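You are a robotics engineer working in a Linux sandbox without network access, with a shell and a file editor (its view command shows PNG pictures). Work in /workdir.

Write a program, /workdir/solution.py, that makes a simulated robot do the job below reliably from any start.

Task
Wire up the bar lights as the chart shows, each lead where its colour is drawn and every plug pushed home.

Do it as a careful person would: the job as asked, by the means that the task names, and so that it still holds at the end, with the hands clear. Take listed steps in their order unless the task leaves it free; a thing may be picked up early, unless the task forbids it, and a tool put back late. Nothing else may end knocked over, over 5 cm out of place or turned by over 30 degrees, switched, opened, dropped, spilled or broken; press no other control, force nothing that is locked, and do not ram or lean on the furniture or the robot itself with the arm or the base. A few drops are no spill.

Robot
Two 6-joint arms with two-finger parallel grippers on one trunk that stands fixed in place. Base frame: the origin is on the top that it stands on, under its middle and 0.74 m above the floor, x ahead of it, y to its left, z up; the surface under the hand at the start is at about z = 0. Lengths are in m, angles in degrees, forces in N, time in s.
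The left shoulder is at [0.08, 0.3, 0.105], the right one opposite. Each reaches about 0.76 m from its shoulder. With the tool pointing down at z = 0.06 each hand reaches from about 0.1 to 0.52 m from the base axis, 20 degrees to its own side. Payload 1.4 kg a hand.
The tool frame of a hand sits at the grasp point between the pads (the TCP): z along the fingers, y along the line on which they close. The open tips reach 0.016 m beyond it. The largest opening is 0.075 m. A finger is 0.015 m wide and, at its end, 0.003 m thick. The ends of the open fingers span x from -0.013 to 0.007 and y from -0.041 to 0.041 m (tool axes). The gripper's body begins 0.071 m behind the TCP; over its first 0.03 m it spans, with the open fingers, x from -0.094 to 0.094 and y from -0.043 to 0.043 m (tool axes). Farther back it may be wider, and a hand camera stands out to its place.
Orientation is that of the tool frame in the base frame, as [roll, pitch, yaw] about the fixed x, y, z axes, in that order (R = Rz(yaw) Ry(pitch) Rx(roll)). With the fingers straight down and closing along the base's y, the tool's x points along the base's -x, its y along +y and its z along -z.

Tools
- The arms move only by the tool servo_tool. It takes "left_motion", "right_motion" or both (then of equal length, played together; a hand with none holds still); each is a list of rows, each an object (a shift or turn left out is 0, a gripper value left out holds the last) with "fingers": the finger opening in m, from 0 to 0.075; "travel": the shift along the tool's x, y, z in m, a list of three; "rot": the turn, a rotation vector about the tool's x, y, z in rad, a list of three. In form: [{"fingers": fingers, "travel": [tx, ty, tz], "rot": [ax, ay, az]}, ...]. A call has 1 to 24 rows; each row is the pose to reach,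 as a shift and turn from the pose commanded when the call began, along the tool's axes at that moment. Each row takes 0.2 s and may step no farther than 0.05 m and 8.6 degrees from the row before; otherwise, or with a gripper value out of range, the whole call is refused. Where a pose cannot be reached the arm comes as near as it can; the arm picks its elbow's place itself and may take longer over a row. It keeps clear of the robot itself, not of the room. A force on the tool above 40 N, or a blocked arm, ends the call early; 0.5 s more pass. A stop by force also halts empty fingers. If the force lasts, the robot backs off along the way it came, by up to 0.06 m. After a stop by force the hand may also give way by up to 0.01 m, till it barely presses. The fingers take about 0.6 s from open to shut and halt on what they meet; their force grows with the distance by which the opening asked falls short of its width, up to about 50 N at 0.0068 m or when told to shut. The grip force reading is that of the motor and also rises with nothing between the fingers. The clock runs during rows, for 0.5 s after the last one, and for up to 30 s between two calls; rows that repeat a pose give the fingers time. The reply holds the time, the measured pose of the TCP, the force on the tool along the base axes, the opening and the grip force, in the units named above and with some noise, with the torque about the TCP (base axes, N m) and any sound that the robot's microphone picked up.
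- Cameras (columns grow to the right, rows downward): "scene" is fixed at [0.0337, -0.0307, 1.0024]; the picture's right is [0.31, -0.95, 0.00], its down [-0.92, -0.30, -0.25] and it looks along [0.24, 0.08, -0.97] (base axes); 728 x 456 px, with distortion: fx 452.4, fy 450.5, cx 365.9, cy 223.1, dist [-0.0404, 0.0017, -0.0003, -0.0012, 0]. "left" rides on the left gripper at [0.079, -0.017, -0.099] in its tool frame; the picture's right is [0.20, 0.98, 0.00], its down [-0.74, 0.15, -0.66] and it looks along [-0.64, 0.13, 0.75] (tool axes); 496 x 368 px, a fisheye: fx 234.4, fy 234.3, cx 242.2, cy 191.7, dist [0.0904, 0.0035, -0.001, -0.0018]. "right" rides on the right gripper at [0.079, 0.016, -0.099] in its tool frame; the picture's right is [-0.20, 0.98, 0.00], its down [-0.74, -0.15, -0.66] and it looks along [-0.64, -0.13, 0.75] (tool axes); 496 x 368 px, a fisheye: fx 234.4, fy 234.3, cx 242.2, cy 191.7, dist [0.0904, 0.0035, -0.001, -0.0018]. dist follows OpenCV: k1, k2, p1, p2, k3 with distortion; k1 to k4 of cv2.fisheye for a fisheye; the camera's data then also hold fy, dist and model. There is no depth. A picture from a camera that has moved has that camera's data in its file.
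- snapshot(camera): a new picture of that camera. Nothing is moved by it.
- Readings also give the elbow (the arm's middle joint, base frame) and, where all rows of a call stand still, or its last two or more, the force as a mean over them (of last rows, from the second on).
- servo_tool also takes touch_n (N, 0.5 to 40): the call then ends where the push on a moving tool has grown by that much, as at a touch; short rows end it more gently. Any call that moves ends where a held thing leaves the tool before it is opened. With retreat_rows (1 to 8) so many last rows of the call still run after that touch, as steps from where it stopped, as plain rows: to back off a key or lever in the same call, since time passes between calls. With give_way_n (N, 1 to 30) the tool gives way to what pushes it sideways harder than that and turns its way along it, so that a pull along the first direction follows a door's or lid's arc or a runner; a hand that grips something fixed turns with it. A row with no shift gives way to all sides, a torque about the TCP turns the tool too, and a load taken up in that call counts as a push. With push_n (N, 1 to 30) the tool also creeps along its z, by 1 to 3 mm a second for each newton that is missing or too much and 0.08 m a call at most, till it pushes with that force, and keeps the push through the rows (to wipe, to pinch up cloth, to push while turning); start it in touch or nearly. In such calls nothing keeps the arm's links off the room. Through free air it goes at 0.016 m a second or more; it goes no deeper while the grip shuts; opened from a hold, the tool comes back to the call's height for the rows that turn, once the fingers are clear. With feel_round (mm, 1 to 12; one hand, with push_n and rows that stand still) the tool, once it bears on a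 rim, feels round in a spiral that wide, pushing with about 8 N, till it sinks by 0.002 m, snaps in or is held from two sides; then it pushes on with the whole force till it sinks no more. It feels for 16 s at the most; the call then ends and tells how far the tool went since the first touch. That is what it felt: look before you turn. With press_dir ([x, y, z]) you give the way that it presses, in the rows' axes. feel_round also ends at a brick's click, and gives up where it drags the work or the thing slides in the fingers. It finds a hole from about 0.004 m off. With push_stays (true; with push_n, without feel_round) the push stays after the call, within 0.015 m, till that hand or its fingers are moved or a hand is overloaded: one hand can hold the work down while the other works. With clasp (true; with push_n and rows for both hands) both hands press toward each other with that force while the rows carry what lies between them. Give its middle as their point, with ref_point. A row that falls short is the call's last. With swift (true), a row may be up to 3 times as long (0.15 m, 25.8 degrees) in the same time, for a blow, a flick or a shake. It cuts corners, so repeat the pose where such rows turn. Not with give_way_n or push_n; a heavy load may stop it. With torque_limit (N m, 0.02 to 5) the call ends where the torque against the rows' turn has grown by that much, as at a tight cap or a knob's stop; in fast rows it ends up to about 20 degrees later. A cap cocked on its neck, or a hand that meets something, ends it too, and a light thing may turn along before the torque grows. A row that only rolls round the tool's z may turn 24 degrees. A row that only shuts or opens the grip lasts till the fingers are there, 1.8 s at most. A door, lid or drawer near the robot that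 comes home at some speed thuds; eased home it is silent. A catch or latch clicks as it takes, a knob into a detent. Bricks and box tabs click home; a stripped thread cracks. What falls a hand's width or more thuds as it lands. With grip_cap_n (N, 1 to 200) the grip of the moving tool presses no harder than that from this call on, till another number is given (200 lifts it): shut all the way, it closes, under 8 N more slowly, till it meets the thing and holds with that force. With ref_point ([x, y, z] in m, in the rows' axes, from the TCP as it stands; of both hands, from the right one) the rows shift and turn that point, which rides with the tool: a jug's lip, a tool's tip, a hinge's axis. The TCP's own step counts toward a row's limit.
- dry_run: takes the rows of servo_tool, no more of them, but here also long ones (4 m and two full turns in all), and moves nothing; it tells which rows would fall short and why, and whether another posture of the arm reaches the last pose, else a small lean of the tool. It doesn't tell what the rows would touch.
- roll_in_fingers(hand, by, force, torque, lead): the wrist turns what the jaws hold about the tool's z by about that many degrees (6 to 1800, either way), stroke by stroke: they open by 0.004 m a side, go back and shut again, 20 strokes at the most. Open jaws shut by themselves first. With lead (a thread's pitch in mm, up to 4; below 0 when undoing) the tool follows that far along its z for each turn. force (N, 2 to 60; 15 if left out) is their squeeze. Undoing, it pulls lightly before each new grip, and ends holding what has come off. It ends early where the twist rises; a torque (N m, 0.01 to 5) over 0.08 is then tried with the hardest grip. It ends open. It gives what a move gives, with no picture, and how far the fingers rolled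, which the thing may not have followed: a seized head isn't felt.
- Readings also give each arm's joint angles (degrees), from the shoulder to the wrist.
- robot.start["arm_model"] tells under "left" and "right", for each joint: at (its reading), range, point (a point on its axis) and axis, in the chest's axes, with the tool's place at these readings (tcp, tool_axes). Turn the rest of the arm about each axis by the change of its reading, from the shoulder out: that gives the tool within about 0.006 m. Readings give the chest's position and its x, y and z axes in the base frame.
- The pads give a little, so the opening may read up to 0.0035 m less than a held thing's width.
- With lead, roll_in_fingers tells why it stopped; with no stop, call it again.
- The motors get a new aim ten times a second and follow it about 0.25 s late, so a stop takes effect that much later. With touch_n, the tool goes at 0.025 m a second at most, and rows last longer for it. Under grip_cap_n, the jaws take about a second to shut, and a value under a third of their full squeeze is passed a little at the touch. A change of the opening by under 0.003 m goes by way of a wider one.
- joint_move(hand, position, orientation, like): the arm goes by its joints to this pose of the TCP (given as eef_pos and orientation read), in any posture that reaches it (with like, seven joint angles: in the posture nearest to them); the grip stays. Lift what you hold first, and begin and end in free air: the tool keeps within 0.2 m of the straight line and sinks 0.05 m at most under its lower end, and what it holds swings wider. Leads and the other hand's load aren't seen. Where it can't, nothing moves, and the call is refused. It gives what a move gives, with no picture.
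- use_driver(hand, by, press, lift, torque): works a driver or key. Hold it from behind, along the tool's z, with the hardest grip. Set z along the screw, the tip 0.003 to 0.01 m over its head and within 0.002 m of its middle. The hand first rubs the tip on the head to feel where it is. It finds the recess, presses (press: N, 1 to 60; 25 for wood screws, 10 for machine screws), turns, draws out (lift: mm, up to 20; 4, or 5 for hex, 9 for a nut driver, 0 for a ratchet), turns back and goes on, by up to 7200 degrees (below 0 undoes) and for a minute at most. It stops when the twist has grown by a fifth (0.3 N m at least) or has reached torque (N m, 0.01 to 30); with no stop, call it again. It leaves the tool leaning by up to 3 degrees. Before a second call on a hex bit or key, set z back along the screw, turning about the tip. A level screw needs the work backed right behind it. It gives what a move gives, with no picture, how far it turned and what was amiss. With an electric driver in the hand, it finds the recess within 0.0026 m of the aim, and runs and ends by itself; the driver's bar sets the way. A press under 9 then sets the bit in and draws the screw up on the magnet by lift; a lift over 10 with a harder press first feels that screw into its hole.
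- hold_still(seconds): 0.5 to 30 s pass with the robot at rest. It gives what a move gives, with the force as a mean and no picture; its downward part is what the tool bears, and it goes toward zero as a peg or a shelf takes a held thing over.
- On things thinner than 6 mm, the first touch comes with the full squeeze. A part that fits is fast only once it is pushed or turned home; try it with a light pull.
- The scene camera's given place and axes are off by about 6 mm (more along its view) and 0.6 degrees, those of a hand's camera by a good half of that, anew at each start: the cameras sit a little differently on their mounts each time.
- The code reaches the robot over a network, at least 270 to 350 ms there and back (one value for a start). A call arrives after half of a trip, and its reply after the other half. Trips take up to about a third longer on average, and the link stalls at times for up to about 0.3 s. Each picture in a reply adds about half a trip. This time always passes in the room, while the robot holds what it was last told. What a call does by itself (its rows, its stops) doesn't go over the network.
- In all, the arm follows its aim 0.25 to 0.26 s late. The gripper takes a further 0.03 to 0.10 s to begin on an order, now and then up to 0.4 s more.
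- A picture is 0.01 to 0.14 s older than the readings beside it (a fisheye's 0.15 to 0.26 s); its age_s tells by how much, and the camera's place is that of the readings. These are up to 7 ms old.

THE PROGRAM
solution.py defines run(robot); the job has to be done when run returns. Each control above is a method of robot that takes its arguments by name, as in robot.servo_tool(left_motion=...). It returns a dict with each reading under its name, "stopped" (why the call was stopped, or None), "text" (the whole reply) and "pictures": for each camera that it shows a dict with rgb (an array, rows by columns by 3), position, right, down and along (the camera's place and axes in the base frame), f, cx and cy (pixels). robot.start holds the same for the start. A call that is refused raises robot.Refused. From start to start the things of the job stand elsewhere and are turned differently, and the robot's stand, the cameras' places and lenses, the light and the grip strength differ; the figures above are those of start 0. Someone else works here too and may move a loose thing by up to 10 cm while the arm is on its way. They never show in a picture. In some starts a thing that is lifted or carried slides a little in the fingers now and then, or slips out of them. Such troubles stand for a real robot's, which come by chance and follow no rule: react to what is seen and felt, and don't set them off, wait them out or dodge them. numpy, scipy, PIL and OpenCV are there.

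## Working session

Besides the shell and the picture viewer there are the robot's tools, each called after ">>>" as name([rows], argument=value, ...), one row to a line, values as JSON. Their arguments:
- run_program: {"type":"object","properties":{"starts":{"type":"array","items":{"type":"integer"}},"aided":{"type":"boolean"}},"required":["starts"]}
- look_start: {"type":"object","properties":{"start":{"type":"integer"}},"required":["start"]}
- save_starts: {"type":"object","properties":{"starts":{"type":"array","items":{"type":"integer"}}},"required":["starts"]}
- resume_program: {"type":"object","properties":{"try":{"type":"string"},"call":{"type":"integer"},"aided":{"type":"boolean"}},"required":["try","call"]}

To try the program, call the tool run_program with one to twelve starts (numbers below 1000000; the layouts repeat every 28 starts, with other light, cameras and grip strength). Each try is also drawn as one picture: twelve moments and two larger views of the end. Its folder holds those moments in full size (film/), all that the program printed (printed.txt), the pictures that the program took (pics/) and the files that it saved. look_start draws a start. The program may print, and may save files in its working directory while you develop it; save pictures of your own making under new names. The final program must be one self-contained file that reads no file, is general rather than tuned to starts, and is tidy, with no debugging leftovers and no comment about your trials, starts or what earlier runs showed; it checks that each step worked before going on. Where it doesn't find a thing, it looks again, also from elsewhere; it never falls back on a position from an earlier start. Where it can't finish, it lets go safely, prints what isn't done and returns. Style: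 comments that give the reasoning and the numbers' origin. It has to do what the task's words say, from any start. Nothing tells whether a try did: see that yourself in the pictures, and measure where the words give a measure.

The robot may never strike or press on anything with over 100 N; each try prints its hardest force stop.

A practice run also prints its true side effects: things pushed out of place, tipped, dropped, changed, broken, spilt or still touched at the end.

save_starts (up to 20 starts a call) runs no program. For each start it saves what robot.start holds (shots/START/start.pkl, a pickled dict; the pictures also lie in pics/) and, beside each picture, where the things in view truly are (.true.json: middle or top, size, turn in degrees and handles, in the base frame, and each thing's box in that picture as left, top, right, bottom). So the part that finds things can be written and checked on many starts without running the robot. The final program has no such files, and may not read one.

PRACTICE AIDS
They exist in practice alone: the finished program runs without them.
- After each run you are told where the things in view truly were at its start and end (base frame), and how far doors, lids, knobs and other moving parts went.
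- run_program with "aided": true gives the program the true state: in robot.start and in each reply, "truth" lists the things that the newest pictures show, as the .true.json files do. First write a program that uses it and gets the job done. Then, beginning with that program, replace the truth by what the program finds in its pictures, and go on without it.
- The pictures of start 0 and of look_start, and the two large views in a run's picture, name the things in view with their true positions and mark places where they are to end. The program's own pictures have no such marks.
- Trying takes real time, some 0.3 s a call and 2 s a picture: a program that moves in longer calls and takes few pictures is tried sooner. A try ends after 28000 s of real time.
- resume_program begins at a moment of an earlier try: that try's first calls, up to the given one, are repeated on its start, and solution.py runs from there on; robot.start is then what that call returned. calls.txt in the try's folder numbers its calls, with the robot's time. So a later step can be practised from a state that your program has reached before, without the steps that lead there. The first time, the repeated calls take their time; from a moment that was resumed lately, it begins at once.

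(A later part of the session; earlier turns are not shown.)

```bash
cd /workdir; sed -n 1,380p src/e_job.py
```

```text
# ------------------------------------------------------------------ grips

class Grip:
    """One way to take a plug from the table. `at` is where the pads' middle comes on the plug's
    axis, and `skew` how far the hand's heading is off the plug's (180: back to front)."""

    def __init__(self, plug, at, lean, roll, skew, gap):
        self.style = at, lean, roll, skew, gap
        self.gap, self.heading = gap, plug.heading + skew
        self.by_cable = at == CABLE_AT
        self.R = attitude(self.heading, lean, roll)
        self.ahead = along_heading(self.heading)
        self.up = np.cross(self.ahead, self.R[:, 1])
        self.corner = plug.centre + at * plug.axis - PAD_AHEAD * self.ahead

    def pose(self, height, gap=None):
        """The tool's pose with the lower fingertip at `height` over the table."""
        spread = (self.gap if gap is None else gap) / 2 + 0.003
        lowest = self.corner[2] - spread * abs(self.R[2, 1])
        return self.corner + self.up * (height - lowest) / self.up[2] - self.R @ FINGERTIP, self.R

    def swept(self):
        """Places where a cable would get under the fingers, or between them and the plug."""
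        outer = self.gap / 2 + 0.005
        across = np.linspace(-outer, outer, 17)
        across = across[self.by_cable | (np.abs(across) > BODY_RADIUS)]
        return (self.corner + np.linspace(-0.004, 0.013, 8)[:, None, None] * self.ahead
                + across[:, None] * np.cross(Z, self.ahead))


def grip_styles():
    """All ways to grip, the best first, with their costs. Only the plain ones leave the plug so that
    it can go straight into a socket; after the others it has to be laid down again, which costs 1."""
    styles = []
    for at, lean, roll, skew, gap in itertools.product(
            (GRIP_AT, GRIP_AT - 0.003, 0.002, 0.008, CABLE_AT), (LEAN, 20, 6), (0, 12, -12, 24, -24, 36, -36),
            (0, 18, -18, 180, 162, 198), (0.03, 0.021)):
        plain = CABLE_AT < at <= GRIP_AT and lean == LEAN and abs(roll) <= 12 and abs(skew) < 90
        cost = ((not plain) + (roll / 40) ** 2 + 0.4 * (skew % 180 != 0) + 0.4 * (skew > 90)
                + 0.15 * (gap < 0.03) + 0.15 * (at != GRIP_AT) + 0.6 * (at == CABLE_AT)
                + 0.002 * abs(lean - 20) * (not plain))
        styles.append((cost, plain, (at, lean, roll, skew, gap)))
    return sorted(styles, key=lambda style: style[0])


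def plain_hold(colour):
    """A plug in tool axes as the plain grip leaves it."""
    R = attitude(0, LEAN)
    return Plug(colour, FINGERTIP + R.T @ [PAD_AHEAD - GRIP_AT, 0, BODY_RADIUS], R.T @ X)


def levelled(held, heading, roll=0.0):
    """Tool axes in which the held plug lies level and points along `heading`."""
    axis = held.axis
    if axis[0] > 0:                                              # gripped back to front
        axis, heading = -axis, heading + 180
    lean = np.degrees(np.arctan2(axis[2], -axis[0]))
    R = attitude(heading, lean, roll)
    return turn(np.cross(R @ axis, along_heading(heading))) @ R


# ------------------------------------------------------------------ the job

# Where each hand looks from, as (x, y, z, heading, lean, roll) for the left one; the right one
# mirrors it. They span the arm's working postures, so that every joint's offset shows.
SURVEY = ((0.36, 0.30, 0.16, 0, 30, 0), (0.42, 0.08, 0.20, -10, 75, 0), (0.33, 0.05, 0.16, 0, 35, 0),
          (0.40, 0.00, 0.13, 0, 30, -15), (0.38, -0.07, 0.10, 0, 30, -20), (0.30, 0.05, 0.14, -60, 15, 0),
          (0.22, 0.08, 0.13, 0, 0, 0), (0.33, 0.17, 0.13, 0, 0, 0), (0.38, 0.30, 0.10, 0, 30, 0))
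# These look down on all of the table that the arm reaches, along and across.
SEARCH = ((0.39, 0.05, 0.12, 0, 12, -10), (0.26, 0.05, 0.13, 0, 0, 0), (0.24, 0.25, 0.13, 0, 0, 0),
          (0.40, 0.27, 0.12, 0, 5, 0), (0.33, 0.42, 0.13, 20, 5, 0), (0.34, 0.16, 0.12, -90, 10, 0),
          (0.20, 0.08, 0.12, -100, 5, 0), (0.37, 0.00, 0.12, -80, 15, 0))
PARKED = (0.26, 0.40, 0.14, 20, 10, 0)
HOVER = 0.06                             # lifts a carried plug over those that are in their sockets
OVERHEAD = 0.115                         # keeps the fingers over the lamps' bulbs
WIDE = 0.075
TRIES = 12                               # grips and searches for each socket


class Setback(Exception):
    """A step didn't work out; its plug is then looked for and tried again."""


class Socket:
    def __init__(self, number, place, colour):
        self.number, self.place, self.colour = number, place, colour
        self.filled, self.tries = False, 0

    def __str__(self):
        return f'socket {self.number + 1} from the left ({self.colour})'


class Job:
    def __init__(self, robot):
        self.robot = robot
        self.hands = [Hand(robot, 'left'), Hand(robot, 'right')]
        self.working = None              # the hand that isn't parked
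        self.sockets, self.devices, self.front_x = [], [], np.inf
        self.views = []                  # the latest pictures, the newest first
        self.moves = 0                   # how often leads have been handled
        self.loose = []                  # plugs believed to lie on the table
        self.last_seen = {}              # for each colour, where one of its plugs last lay
        self.missed = set()              # colours searched for in vain since the last plug went in
        self.failed = []                 # grips that didn't work, as (where, style)
        self.styles = grip_styles()

    # ---------------------------------------------------------- getting about

    def solids(self):
        """The devices, the chart behind them, and the plugs in place with the start of their cables."""
        return self.devices + [(s.place - [0.06, 0.007, 0.012], s.place + [0, 0.007, 0.007])
                               for s in self.sockets if s.filled]

    def travel(self, hand, p, R, gap=None):
        """Take a hand somewhere, well above whatever lies on the table, with the other one parked."""
        if self.working not in (None, hand):
            self.park(self.working)
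        self.working = hand
        layer = (np.array([-2, -2, -1.0]), np.array([2, 2, 0.04]))
        for _ in range(2):
            arrived = hand.travel(p, R, self.solids() + [layer], gap)
            self.check_hold(hand)
            if arrived:
                return
        raise Setback('the arm was stopped on its way')

    def go_to(self, hand, x, y, z, heading, lean, roll):
        self.travel(hand, np.array([x, y * hand.side, z]),
                    attitude(heading * hand.side, lean, roll * hand.side), WIDE)

    def park(self, hand):
        self.go_to(hand, *PARKED)
        self.working = None

    @staticmethod
    def check_hold(hand):
        if hand.held and not hand.holding:
            raise Setback('the plug slipped out of the fingers')

    def let_go(self, hand):
        """Open the fingers and rise, having first lowered anything that they hold onto the table."""
        p, R = hand.pose
        if hand.holding:
            p = p - np.clip(p[0] - self.front_x + 0.09, 0, 0.06) * X
            lowest = (p + hand.points(hand.gap) @ R.T)[:, 2].min()
            hand.move((p, R), (p - max(lowest - 0.002, 0) * Z, R), step=0.012)
        self.moves += hand.held is not None
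        hand.held = None
        hand.fingers(max(hand.gap, 0.024))
        p, R = hand.pose
        rise = 0.07 - (p + R @ FINGERTIP)[2]
        if rise > 0.005:
            hand.move((p + rise * unit(Z - R[:, 1] * R[2, 1]), R))

    # ---------------------------------------------------------- looking

    def survey(self):
        """Calibrate both arms, and find the sockets, their colours on the chart, and the plugs."""
        views = [hand.adopt(View(self.robot.start['pictures'][hand.name])) for hand in self.hands]
        for shift in ([0, 0, 0], [-0.03, 0.04, 0.01], [0.01, 0.08, 0.02]):
            for hand in self.hands:
                for pose in SURVEY:
                    self.go_to(hand, *np.add(pose[:3], shift), *pose[3:])
                    views.append(hand.look())
                    keep(views[-1], 'survey') #DEV
            explained = calibrate(self.hands, views)
            places = find_sockets(views) if explained > 0.6 else None
            ahead = [view for view in views if view.tool_R[0, 2] > 0.85]
            colours = read_chart(ahead, places[:, 0].mean()) if places is not None else None
            note('survey', explained, places if places is None else (places * 1000).round().tolist(), colours) #DEV
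            if colours:
                break
            views = views[-2 * len(SURVEY):]
        else:
            raise Setback("the sockets and the chart couldn't be made out")
        self.sockets = [Socket(*each) for each in zip(range(8), places, colours)]
        self.front_x = np.median(places[:, 0])
        for first, last, left, right, crown in DEVICES:
            x, _, z = places[first:last + 1].mean(0)
            low = np.array([x, places[last, 1] - right, -0.1])
            high = np.array([x + 0.12, places[first, 1] + left, z + ABOVE_SOCKET])
            self.devices += [(low, high)] + [(low + 0.012 * X, high + crown * Z)] * (crown > 0)
        self.devices.append((np.array([self.front_x + 0.11, -1, -0.1]), np.array([2, 1, 0.3])))
        for view in views:
            if view.tool_R[2, 2] < -0.8:
                self.notice(view)

    def look(self, hand):
        view = hand.look()
        keep(view, 'look') #DEV
        self.notice(view)
        return view

    def trust(self, plug):
        """Near sightings count for more than far ones, and less once leads have been handled since."""
        return plug.score - distance(plug.centre, plug.view.p) - 0.1 * min(self.moves - plug.view.moves, 2)

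    def notice(self, view):
        """Bring what is known of the loose plugs up to date with a view."""
        view.moves, view.plugs = self.moves, []
        self.views = [view] + self.views[:15]
        for colour in {s.colour for s in self.sockets if not s.filled}:
            # A plug in a socket or in the fingers looks like one on the table behind it.
            decoys = [s.place - BODY_LENGTH / 2 * X for s in self.sockets if s.filled and s.colour == colour]
            if view.held and view.held.colour == colour:
                decoys.append(view.tool_p + view.tool_R @ view.held.centre)
            seen = [plug for plug in plugs_on_table(view, colour, self.front_x)
                    if clearance(np.linspace(plug.centre, view.p, 40), self.devices) > 0.001
                    and clearance(plug.centre, self.devices) > 0.004
                    and all(np.linalg.norm(np.cross(unit(plug.centre - view.p), decoy - view.p)) > 0.016
                            for decoy in decoys)]
            view.plugs += seen
            for old in [plug for plug in self.loose if plug.colour == colour]:
                again = nearest(seen, old.centre, 0.025)
                score, shown = plug_scores(view, colour, old.centre[None], old.axis[None])
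                if again and self.trust(old) > self.trust(again) and score[0] > 0.3:
                    seen.remove(again)
                elif again or (distance(old.centre, view.p) < 0.3 and shown[0] > 0.95 and score[0] < 0.2):
                    self.forget(old)
            self.loose += seen
        note('   loose', *[f'{p.colour[0]}({p.centre[0]*1000:.0f},{p.centre[1]*1000:.0f},{p.heading:.0f}|{self.trust(p):.2f})' for p in self.loose]) #DEV

    def forget(self, plug):
        self.last_seen[plug.colour] = plug.centre
        self.loose = [other for other in self.loose
                      if other.colour != plug.colour or distance(other.centre, plug.centre) > 0.01]

    def empty_sockets(self, colour):
        return [s for s in self.sockets if s.colour == colour and not s.filled]

    def loose_plugs(self, colour):
        """The likeliest plugs of a colour, no more than it has empty sockets."""
        plugs = sorted((p for p in self.loose if p.colour == colour), key=self.trust, reverse=True)
        return plugs[:len(self.empty_sockets(colour))]

    def search(self, socket):
        """Look over the table until a plug for this socket shows: first about where one last lay, and
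        each time from slightly different places."""
        socket.tries += 1
        near = self.last_seen.get(socket.colour, socket.place)
        shift = 0.025 * along_heading(137 * socket.tries)
        note('== search', socket.colour, near) #DEV
        for hand in sorted(self.hands, key=lambda hand: -hand.side * near[1]):
            for pose in sorted(SEARCH, key=lambda pose: distance(np.array(pose[:3]) * [1, hand.side, 0], near)):
                self.go_to(hand, *(pose[:3] + shift), *pose[3:])
                self.look(hand)
                if self.loose_plugs(socket.colour):
                    return
        self.missed.add(socket.colour)

    def look_again(self, hand, plug, reach):
        """The plug as a new picture shows it within `reach` of where it was, or None."""
        return nearest([p for p in self.look(hand).plugs if p.colour == plug.colour], plug.centre, reach)

    def look_down_on(self, hand, plug, heading):
        """Look at a plug from right above, where cables in the air hide the least of the table."""
        bearing = heading_of(plug.centre - hand.chain.points[0])
        for lean, way in itertools.product((5, 18, 35), (heading, bearing)):
            p = plug.centre * [1, 1, 0] + (0.02 + 0.001 * lean) * along_heading(way) + OVERHEAD * Z
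            p[0] = min(p[0], self.front_x - 0.01)
            if hand.reach(p, attitude(way, lean)) is not None:
                self.travel(hand, p, attitude(way, lean), WIDE)
                break
        seen = self.look_again(hand, plug, 0.15)
        if seen is None or distance(seen.centre, plug.centre) > 0.025:
            self.forget(plug)
        if seen is None:
            raise Setback("the plug isn't where it was")
        return seen

    # ---------------------------------------------------------- picking up and laying down

    def way_in(self, hand, socket, held):
        """The tool's axes in which this hand can push that plug into a socket, or None. Rolling the
        hand about the plug brings sockets on the far side within reach, with the elbow well bent."""
        for roll in (0, 10, 20, 30):
            R = levelled(held, 0, -roll * hand.side)
            p = socket.place - R @ held.front
            if (held.axis[0] < 0 and distance(held.centre, FINGERTIP) < 0.025
                    and hand.reach(p, R, 5.0, 52.0) is not None
                    and clearance(p + hand.points(0.014, False) @ R.T, self.devices) > 0.001):
                return R
        return None

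    def serving(self, socket):
        """The hands that can bring a plug to this socket."""
        return [hand for hand in self.hands if self.way_in(hand, socket, plain_hold(socket.colour)) is not None]

    def cables_round(self, plug):
        return Clutter(self.views, plug.centre - 0.07, plug.centre + 0.07, 0.0015, plug)

    def choose_grip(self, plug, socket, before=None):
        """The hand and grip that take a plug most safely, if possible so as to serve its socket.
        The grip chosen `before` is kept unless another is clearly better."""
        serving, solids, cables = self.serving(socket) if socket else [], self.solids(), self.cables_round(plug)
        best = np.inf, None, None
        for cost, plain, style in self.styles:
            if cost >= best[0]:
                break
            grip = Grip(plug, *style)
            cost += sum(0.4 + 0.6 * (style == tried) for where, tried in self.failed
                        if distance(where, plug.centre) < 0.015 and tried[0] == style[0])
            cost += 3 * min(1.0, 6 * cables.at(grip.swept(), plug.colour if grip.by_cable else None).mean())
            cost += 0.2 * (before is not None and style[3] != before.style[3])
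            stages = [(grip.pose(height), gap) for height, gap in
                      ((0, grip.gap), (0.02, grip.gap), (0.04, grip.gap), (HOVER, grip.gap + 0.016))]
            for hand in self.hands:
                total = (cost + (plain and hand not in serving) + 0.5 * max(-plug.centre[1] * hand.side, 0)
                         + (0.3 if before else 0.1) * (hand is not self.working))
                if total >= best[0] or abs(hand.swing(plug.centre, grip.heading)) > 135:
                    continue
                room = min(clearance(p + hand.points(gap) @ R.T, solids) for (p, R), gap in stages)
                total += 150 * max(0.007 - room, 0)
                if room > 0.001 and total < best[0] and all(hand.reach(*stages[k][0]) is not None for k in (0, -1)):
                    best = total, hand, grip
        if best[1] is None:
            self.forget(plug)
            raise Setback('no hand can get at the plug')
        note('  grip', best[1].name, np.round(best[2].style, 3).tolist(), round(best[0], 2)) #DEV
        return best[1:]

    def hover_over(self, plug, socket):
        """Bring a hand over a plug, judging the plug and the grip afresh as it comes nearer."""
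        hand, grip = self.choose_grip(plug, socket)
        for _ in range(3):
            before, plug = plug, self.look_down_on(hand, plug, grip.heading)
            hand, grip = self.choose_grip(plug, socket, grip)
            if distance(plug.centre, before.centre) < 0.04:
                break
        for last in (False, True):
            p, R = grip.pose(HOVER)
            self.travel(hand, p, R, grip.gap + 0.016)
            plug = self.look_again(hand, plug, 0.02) or plug     # a cable in the air may hide it from here
            if last:
                break
            there = hand
            hand, grip = self.choose_grip(plug, socket, grip)
            if hand is there and distance(grip.pose(HOVER)[0], p) < 0.02 and angle_between(grip.R, R) < 14:
                break
        return hand, plug, grip.style

    def pick_up(self, plug, socket):
        """Take a loose plug. Returns the hand that holds it, and the plug as it lay."""
        hand, plug, style = self.hover_over(plug, socket)
        grip, cables = Grip(plug, *style), self.cables_round(plug)
        hand.move(grip.pose(0.045), grip.pose(0.016), gap=grip.gap)
        show(hand, 'low') #DEV
        lag = grip.pose(0.016)[0] - hand.pose[0]
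        low = hand.look()
        keep(low, 'low') #DEV

        # This last, slanting view tells best where the plug lies across the fingers.
        def pose_of(d):
            return plug.centre + [d[0], d[1], 0], along_heading(plug.heading + d[2])

        params, share = fit_outline(low, plug.colour, pose_of, [0.003, 0.003, 3])
        lying = Plug(plug.colour, *pose_of(params)) if share > 0.3 else plug
        score, shown = plug_scores(low, plug.colour, lying.centre[None], lying.axis[None])
        note('   low fit', params[:2] * 1000, params[2], share, score[0], shown[0], lying.centre * 1000) #DEV
        if score[0] < 0.2 and shown[0] > 0.7:
            self.failed.append((plug.centre, style))
            raise Setback('the plug has moved')
        self.forget(plug)
        self.moves += 1
        self.failed.append((plug.centre, style))                 # struck out again once it holds
        self.close_on(hand, Grip(lying, *style), lag)
        self.failed.pop()

        # The fingertips on the table tell its height as this arm has it, and so how far along the
        # last line of sight the plug lies.
        p, R = hand.pose
        table = np.clip((p + R @ FINGERTIP)[2] - 0.0095 * abs(R[2, 1]), -0.001, 0.003)
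        sight = lying.centre - low.p
        centre = lying.centre + sight * table / min(sight[2], -0.5 * np.linalg.norm(sight))
        hand.held = Plug(plug.colour, R.T @ (centre - p) * [1, 0, 1], unit(R.T @ lying.axis * [1, 0, 1]))
        hand.held_gap = hand.gap
        note('   hold', (hand.held.centre - plain_hold('red').centre) @ attitude(0, LEAN).T * 1000, np.degrees(np.arctan2(hand.held.axis[2], -hand.held.axis[0])), 'table', table * 1000) #DEV
        self.lift(hand, Grip(lying, *style), lying, cables)
        return hand, lying
```

```bash
cd /workdir; sed -n 380,720p src/e_job.py; cat src/z_dev.py
```

```text
        return hand, lying

    def close_on(self, hand, grip, lag):
        """Set the fingertips lightly on the table, so that the pads reach below the plug's middle,
        and shut them. `lag` is how far the hand trails its aim."""
        p, R = grip.pose(0.0)
        hand.press([(p + lag, R, 0 * Z), (p + lag, R, -2 * Z)], grip.corner, 0.007)
        show(hand, 'down') #DEV
        note('   tip', (hand.pose[0] + hand.pose[1] @ FINGERTIP) * 1000, 'off', (hand.pose[0] - p) * 1000) #DEV
        if (hand.pose[0] - p)[2] > 0.007:
            raise Setback('the fingers landed on something')
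        # The pads give, so a body of 13 mm reads as 11 to 12, and a cable of 4 mm as 1 to 4.
        width, least, most = (0.004, 0.0008, 0.009) if grip.by_cable else (0.013, 0.009, 0.0135)
        if grip.style[2]:                                        # rolled, the lower finger rises as it shuts
            hand.press([(grip.pose(0.0, width)[0] + lag, R, -2 * Z)], grip.corner, gap=width + 0.003)
        hand.fingers(0.0)
        show(hand, 'shut') #DEV
        if not least < hand.gap < most:
            raise Setback("the fingers didn't close on the plug alone")

    def lift(self, hand, grip, plug, cables):
        """Raise a gripped plug, having first drawn it out from under any cable that its pin would hook."""
        p, R = hand.pose
        ahead = np.arange(grip.style[0], BODY_LENGTH / 2 + PIN_LENGTH[plug.colour], 0.001)[:, None] * plug.axis
        crossed = [cables.at(plug.centre + ahead + side * np.cross(Z, plug.axis)).max() > 0.5
                   for side in (-0.011, 0.011)]
        path = []
        if all(crossed):
            for back in (0.01, 0.02, 0.03, 0.04):
                there = p - back * plug.axis + 0.003 * Z
                if (clearance(there + hand.points(hand.gap) @ R.T, self.solids()) < 0.003
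                        or hand.reach(there + HOVER * grip.up, R) is None):
                    break
                path = [(there, R)]
        note('   crossed', crossed, len(path)) #DEV
        hand.move(*path, ((path[0][0] if path else p) + HOVER * grip.up, R), step=0.015)
        show(hand, 'lifted') #DEV
        self.check_hold(hand)

    def choose_spot(self, hand, lay, socket, before=None):
        """A bare place near where the held plug `lay`, from which a hand that serves the socket can
        take it with the plain grip. Returns the plug as it will lie there, and the tool's pose."""
        held, takers, solids = hand.held, self.serving(socket), self.solids()
        x, y, heading = (a.ravel() for a in np.meshgrid(
            self.front_x - np.arange(0.12, 0.25, 0.02), np.arange(-0.32, 0.33, 0.02), np.arange(-135.0, 136, 15)))
        centres = np.c_[x, y, np.full(len(x), BODY_RADIUS)]
        # Once it is let go, the springy cable turns the plug nearly halfway back to how it lay.
        rest = heading + 0.4 * wrap(lay.heading - heading)
        axes = np.array([along_heading(h) for h in (heading + rest) / 2])
        along, across = (a.reshape(-1, 1) for a in np.meshgrid(np.arange(-0.032, 0.033, 0.004),
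                                                               np.arange(-0.024, 0.025, 0.006)))
        area = centres[:, None] + along * axes[:, None] + across * np.cross(Z, axes)[:, None]
        cables = Clutter(self.views, centres.min(0) - 0.05, centres.max(0) + 0.05, 0.003)
        # A hand turns by up to 118 degrees from its arm's bearing, and grips well within 0.5 m.
        awkward = [0.01 * np.maximum(np.abs(taker.swing(centres, rest)) - 85, 0)
                   + 5 * np.maximum(distance(centres, taker.chain.points[0]) - 0.46, 0) for taker in takers]
        costs = (distance(centres, lay.centre) + 0.5 * distance(centres, socket.place) + np.min(awkward, axis=0)
                 + 0.0007 * np.abs(wrap(lay.heading - heading)) + 0.0005 * np.abs(rest)
                 + 5 * cables.at(area, held.colour).mean(1))
        if before:
            costs += 0.08 * ((distance(centres, before.centre) > 0.025) | (np.abs(wrap(rest - before.heading)) > 5))
        for other in self.loose:
            costs += distance(centres, other.centre) < 0.055
        for other in self.sockets:                               # the lead is 0.55 m long
            if other.filled and other.colour == held.colour:
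                costs += 2 * (distance(centres, other.place) > 0.4)
        feasible = np.abs(hand.swing(centres, heading + 180 * (held.axis[0] > 0))) < 115
        for k in np.flatnonzero(feasible)[np.argsort(costs[feasible])]:
            R = levelled(held, heading[k])
            p = centres[k] - R @ held.centre
            p[2] = max(p[2], -(R @ FINGERTIP)[2])
            if (all(hand.reach(p + height * Z, R) is not None for height in (0, HOVER))
                    and clearance(p + hand.points(0.03) @ R.T, solids) > 0.008):
                note('  spot', centres[k], heading[k], rest[k], round(costs[k], 2)) #DEV
                return Plug(held.colour, centres[k], along_heading(rest[k]), 0.7, self.views[0]), p, R
        raise Setback('no place to lay the plug down')

    def lay_down(self, hand, lay, socket):
        """Put the held plug on a bare spot. Returns it as it then lies."""
        spot, p, R = self.choose_spot(hand, lay, socket)
        self.travel(hand, p + HOVER * Z, R)
        self.look(hand)
        spot, p, R = self.choose_spot(hand, lay, socket, spot)
        self.travel(hand, p + HOVER * Z, R)
        hand.move((p + 0.015 * Z, R), (p - 0.001 * Z, R), step=0.012)
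        show(hand, 'laid') #DEV
        hand.held = None
        self.moves += 1
        hand.fingers(0.03)
        hand.move((p + HOVER * Z, R), gap=0.045)
        plug = self.look_again(hand, spot, 0.05)
        if plug is None:
            self.loose.append(spot)
        return plug or spot

    # ---------------------------------------------------------- plugging in

    def line_up(self, hand, socket):
        """Hold the plug beside and above its socket, where the camera sees both past the fingers, and
        measure both there, so that what is left of the arm's errors cancels. Returns the socket's
        place as this arm has it, or None if the plug doesn't sit well in the fingers."""
        R, place, held = self.way_in(hand, socket, hand.held), None, None
        if R is None:
            return None
        for aside in (0.04, 0.075, -0.06):
            p = (socket.place - (PIN_LENGTH[socket.colour] + 0.022) * X + 0.032 * Z
                 + aside * hand.side * Y - R @ hand.held.front)
            if hand.reach(p, R) is None:
                continue
            self.travel(hand, p, R)
            view = self.look(hand)
            held = held or measure_held(view, hand.held)
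            ray = ring_ray(view, socket.place)
            if place is None and ray is not None:
                # One sighting is good to about 1 mm, and the survey is hardly worse.
                seen = view.p + ray * (socket.place[0] - view.p[0]) / ray[0]
                place = 0.4 * socket.place + 0.6 * seen
                note('   ring', (seen - socket.place) * 1000) #DEV
            if held and place is not None:
                break
        hand.held = held or hand.held
        note('   held', bool(held), (hand.held.centre - plain_hold('red').centre) @ attitude(0, LEAN).T * 1000, np.degrees(np.arctan2(hand.held.axis[2], -hand.held.axis[0]))) #DEV
        if self.way_in(hand, socket, hand.held) is None:
            return None
        return socket.place if place is None else place

    def shortfall(self, hand, place):
        """From the held plug's shoulder to where it is when home."""
        p, R = hand.pose
        return place - p - R @ hand.held.front

    def find_hole(self, hand, socket, place, R):
        """Lead the pin into the socket. Returns whether it seems to be in."""
        pin, home = PIN_LENGTH[socket.colour], place - R @ hand.held.front
        # Friction makes the hand trail its aim by a steady 1 to 3 mm as long as it keeps going the
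        # same way. So it comes in short steps, and that lag is measured and added to the aim.
        lag = np.zeros(3)
        for away, gain in ((0.016, 0.0), (0.0105, 0.9), (0.006, 0.5), (0.0035, 0.4), (0.002, 0.4), (0.001, 0.4)):
            hand.move((home + lag - (pin + away) * X, R), step=0.012)
            miss = self.shortfall(hand, place) - (pin + away) * X
            lag += gain * miss
            note('    near', away, (self.shortfall(hand, place) - pin * X) * 1000) #DEV
            self.check_hold(hand)
            if away < 0.004 and np.hypot(*miss[1:]) < 0.0008:
                break
        touch = home + lag - (pin - 0.004) * X
        # The hole's chamfer takes a pin from 2 mm off. If that fails, the tip circles on the face.
        circling = [(touch + 0.00028 * (k + 8) * np.array([0, np.cos(0.8 * k), np.sin(0.8 * k)]), R, X)
                    for k in range(16)]
        # With 6 N on it the arm flexes, and a pin on the face reads as 2 to 5 mm deep.
        for search, deep in (([], 0.006), (circling, 0.0045)):
            if search:
                hand.press([(touch, R, 0 * X)] + search, place)
            hand.press([(touch, R, 0 * X), (touch + 0.002 * X, R, X)], place, 0.004)
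            note('    touch', (self.shortfall(hand, place) - pin * X) * 1000, hand.force) #DEV
            hand.press([(home + lag, R, 3 * X), (home + lag, R, 6 * X)], place, 0.012)
            note('    6N', (self.shortfall(hand, place) - pin * X) * 1000, hand.force, hand.snapped) #DEV
            if hand.snapped or self.shortfall(hand, place)[0] < pin - deep:
                return True
        return False

    def push_home(self, hand, place, R):
        """Push harder and harder until the socket snaps, which takes about 15 N."""
        home = place - R @ hand.held.front - self.shortfall(hand, place) * [0, 1, 1]
        for force in (17, 22, 27, 31):
            # Each push eases off within its call, as an arm that ends a call straining counts as blocked.
            hand.press([(home, R, force * X)] * 3 + [(home, R, 0 * X)], place, 0.025)
            note('    push', force, self.shortfall(hand, place) * 1000, hand.force, hand.snapped, np.degrees(turn_of(hand.pose[1] @ R.T))) #DEV
            self.check_hold(hand)
            if hand.snapped:
                return

    def withdraw(self, hand, socket, place, R):
        """Pull lightly, and draw the pin out if it comes. Returns whether it did."""
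        here = place - R @ hand.held.front - self.shortfall(hand, place) * [0, 1, 1]
        hand.press([(here, R, 0 * X), (here, R, -5 * X)], place, 0.012)
        note('    pulled', self.shortfall(hand, place) * 1000, hand.force) #DEV
        if self.shortfall(hand, place)[0] < 0.006:
            hand.press([(here, R, 0 * X)], place)
            return False
        hand.move((here - (PIN_LENGTH[socket.colour] + 0.02) * X, R))
        return True

    def release(self, hand, socket):
        """Let go of a plug in its socket. Returns how far it is then seen to stand out, or None."""
        hand.held, socket.filled = None, True
        self.moves += 1
        hand.fingers(0.026)
        p, R = hand.pose
        up = np.cross(X, R[:, 1])
        hand.move((p + 0.02 * up - 0.003 * X, R), (p + 0.045 * up + 0.015 * Z - 0.003 * X, R))
        hand.fingers(0.05)
        return standing_out(self.look(hand), socket.colour, socket.place)

    def push_again(self, socket, short):
        """Take hold of a plug that stands out of its socket and push it home."""
        held = plain_hold(socket.colour)
        hand = max(self.serving(socket), key=lambda hand: hand.side * socket.place[1])
        R = self.way_in(hand, socket, held)
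        p, up = socket.place - short * X - R @ held.front, np.cross(X, R[:, 1])
        note('== push again', socket, short) #DEV
        self.travel(hand, p + 0.05 * up, R, 0.028)
        hand.move((p + 0.012 * up, R))
        hand.move((2 * p + 0.012 * up - hand.pose[0], R), step=0.007)
        hand.fingers(0.0)
        if hand.gap < 0.009:
            socket.filled = False
            raise Setback("the fingers didn't close on the plug in its socket")
        hand.held, hand.held_gap, hand.snapped = held, hand.gap, False
        self.push_home(hand, socket.place, R)
        return self.release(hand, socket)

    def plug_in(self, hand, socket):
        """Put the held plug into a socket and let go of it. Returns False if it is still in the hand."""
        for _ in range(2):
            place = self.line_up(hand, socket)
            if place is None:
                return False
            R, hand.snapped = self.way_in(hand, socket, hand.held), False
            if self.find_hole(hand, socket, place, R):
                self.push_home(hand, place, R)
            if hand.snapped or not self.withdraw(hand, socket, place, R):
                short = self.release(hand, socket)
                if short is not None and short > (0.004 if hand.snapped else 0.002):
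                    short = self.push_again(socket, short)
                if short is None and not hand.snapped:
                    socket.filled = False
                    raise Setback("the plug didn't stay in the socket")
                self.missed.clear()
                note('** IN', socket) #DEV
                return True
        return False

    # ---------------------------------------------------------- the order of the work

    def socket_for(self, plug):
        """Of a lead's two sockets, the plug that goes first takes the one on the side that its cable
        comes from; the other plug then passes in front of it and the lead makes no loop."""
        return min(self.empty_sockets(plug.colour), key=lambda s: (s.tries >= TRIES, s.place[1] * plug.axis[1]))

    def beneath(self, socket, plug):
        """Another loose plug that would be hard to get at once this socket is filled, if any."""
        for colour in COLOURS:
            for other in self.loose_plugs(colour):
                if (other is not plug and other.centre[0] > self.front_x - 0.085
                        and abs(other.centre[1] - socket.place[1]) < 0.04):
                    return other
        return None

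    def next_plug(self, colours):
        """Deal with one plug. A lead that is begun is finished first; then come the plugs nearest to
        the devices, before cables hang over them."""
        def urgency(plug):
            begun = len(self.empty_sockets(plug.colour)) == 1
            return plug.centre[0] + 0.15 * begun - 0.04 * max(self.socket_for(plug).tries - 2, 0)

        plug = max((plug for colour in colours for plug in self.loose_plugs(colour)), key=urgency)
        other = self.beneath(self.socket_for(plug), plug)
        if other and self.socket_for(other).tries < 4:
            plug = other
        socket = self.socket_for(plug)
        aside = self.beneath(socket, plug) is not None and socket.tries < 2
        note(f'== {socket} try {socket.tries} plug', plug.centre, plug.heading, 'aside' * aside) #DEV
        for _ in range(3):
            socket.tries += 1
            hand, lay = self.pick_up(plug, None if aside else socket)
            if not aside and self.plug_in(hand, socket):
                return
            plug = self.lay_down(hand, lay, socket)
            if aside:
                return

    def inspect(self):
        """Look at every plug from above, and push again any that stands out."""
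        view = None
        for socket in [s for s in self.sockets if s.filled]:
            for aside in (-0.025, 0.03, -0.05):
                y = socket.place[1] + aside
                if view is None or abs(view.p[1] - socket.place[1]) > 0.05 or aside != -0.025:
                    hand = self.hands[int(y < 0)]
                    self.travel(hand, np.array([self.front_x - 0.02, y, OVERHEAD]),
                                attitude(0, 20, -10 * hand.side * (abs(y) < 0.1)), WIDE)
                    view = self.look(hand)
                short = standing_out(view, socket.colour, socket.place)
                if short is not None and short < 0.004:
                    break
            if short is not None and short >= 0.004:
                short, view = self.push_again(socket, short), None
            socket.filled = short is not None

    def step(self):
        """Do the next thing that is due. Returns False when nothing more can be done."""
        wanted = [s for s in self.sockets if not s.filled and s.tries < TRIES]
        colours = {s.colour for s in wanted if self.loose_plugs(s.colour)}
        unseen = [s for s in wanted if s.colour not in colours and not (colours and s.colour in self.missed)]
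        if unseen:
            self.search(min(unseen, key=lambda s: s.tries))
        elif colours:
            self.next_plug(colours)
        else:
            note('== inspect') #DEV
            self.inspect()
            return any(not s.filled and s.tries < TRIES for s in self.sockets)
        return True

    def wire_up(self):
        self.survey()
        for _ in range(len(self.sockets) * TRIES):
            try:
                if not self.step():
                    return
            except Setback as setback:
                print(f'Trying again: {setback}.')
                note('!! SETBACK', setback) #DEV
                if self.working:
                    self.let_go(self.working)
                    self.look(self.working)


def run(robot):
    job = Job(robot)
    try:
        job.wire_up()
    except (Setback, robot.Refused) as trouble:
        print(f'Gave up: {trouble}.')
    if job.working:
        with contextlib.suppress(Setback, robot.Refused):
            job.let_go(job.working)
            job.park(job.working)
    if not job.sockets:
        print('Not done: no lead is plugged in.')
    for socket in job.sockets:
        if not socket.filled:
            print(f'Not done: {socket} has no plug pushed home.')


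import pickle, time, traceback
TRUTH=[None]; T0=time.time(); LIMIT=[1800,560]
TXT=open('log.txt','w',buffering=1); LOGF=open('log.pkl','wb'); NV=[0]; RB=[None]; NC=[0]
np.set_printoptions(precision=3,suppress=True,linewidth=250)
def note(*a): print(*[x.round(1) if isinstance(x,np.ndarray) and np.abs(x).max()>1.5 else (round(float(x),3) if isinstance(x,float) else x) for x in a],file=TXT)
def show(h,tag):
    r=h.reply; p,R=h.pose
    note(f"  {tag:7s} t={r['t']} c={NC[0]} p={(p*1000).round(1)} lag={((h.aim_p-h.read_p)*1000).round(1)} F={h.force} gap={h.gap}")
def keep(v,tag):
    d={k:x for k,x in v.__dict__.items() if k not in('hand','free','colour_maps','body_maps','plugs','held','rgb')}
    d['held']=v.held and (v.held.colour,v.held.centre,v.held.axis); d['png']=cv2.imencode('.png',v.rgb)[1]
    pickle.dump(dict(tag=tag,hand=v.hand.name,errors=v.hand.errors,call=NC[0],truth=TRUTH[0],**d),LOGF); LOGF.flush()
    if tag!='survey': note(f'  [view {NV[0]} {v.hand.name[0]} {tag} c={NC[0]}]',v.tool_p*1000)
    NV[0]+=1
JL=open('joints.pkl','wb')
def jlog(h,part,r): pickle.dump(dict(hand=h.name,call=NC[0],rows=part,q=h.q,read=(h.read_p,h.read_R),force=h.force,stopped=r['stopped'],held=bool(h.held),t=r['t']),JL); JL.flush()
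class _Spy:
    def __init__(s,r): s.r=r; s.start=r.start; s.Refused=r.Refused
    def snapshot(s,**k):
        if time.time()-T0>LIMIT[0] or NC[0]>LIMIT[1]: raise RuntimeError('dev cut-off')
        NC[0]+=1; r=s.r.snapshot(**k); TRUTH[0]=[(t['name'],t['centre']) for t in r.get('truth') or [] if 'plug' in t['name']]; return r
    def joint_move(s,**k):
        NC[0]+=1; note('      ** resync',k['hand']); return s.r.joint_move(**k)
    def servo_tool(s,**k):
        NC[0]+=1; r=s.r.servo_tool(**k)
        ex=[f'{a}' if b is True else f'{a}: {b}' for a,b in r.items() if a not in('text','truth','pictures','t','stops so far') and b is not None and not a.startswith(('left_','right_','chest','stopped in')) and 'allow a turn' not in a]
        if ex: note('      ** call',NC[0],r['t'],str(ex)[:260])
        return r
_run=run
def run(robot):
    pickle.dump(robot.start,open('start.pkl','wb')); t=time.time()
    try: _run(_Spy(robot))
    except Exception: note(traceback.format_exc()); raise
    finally: note('END real',time.time()-t,'cpu',time.process_time())
```

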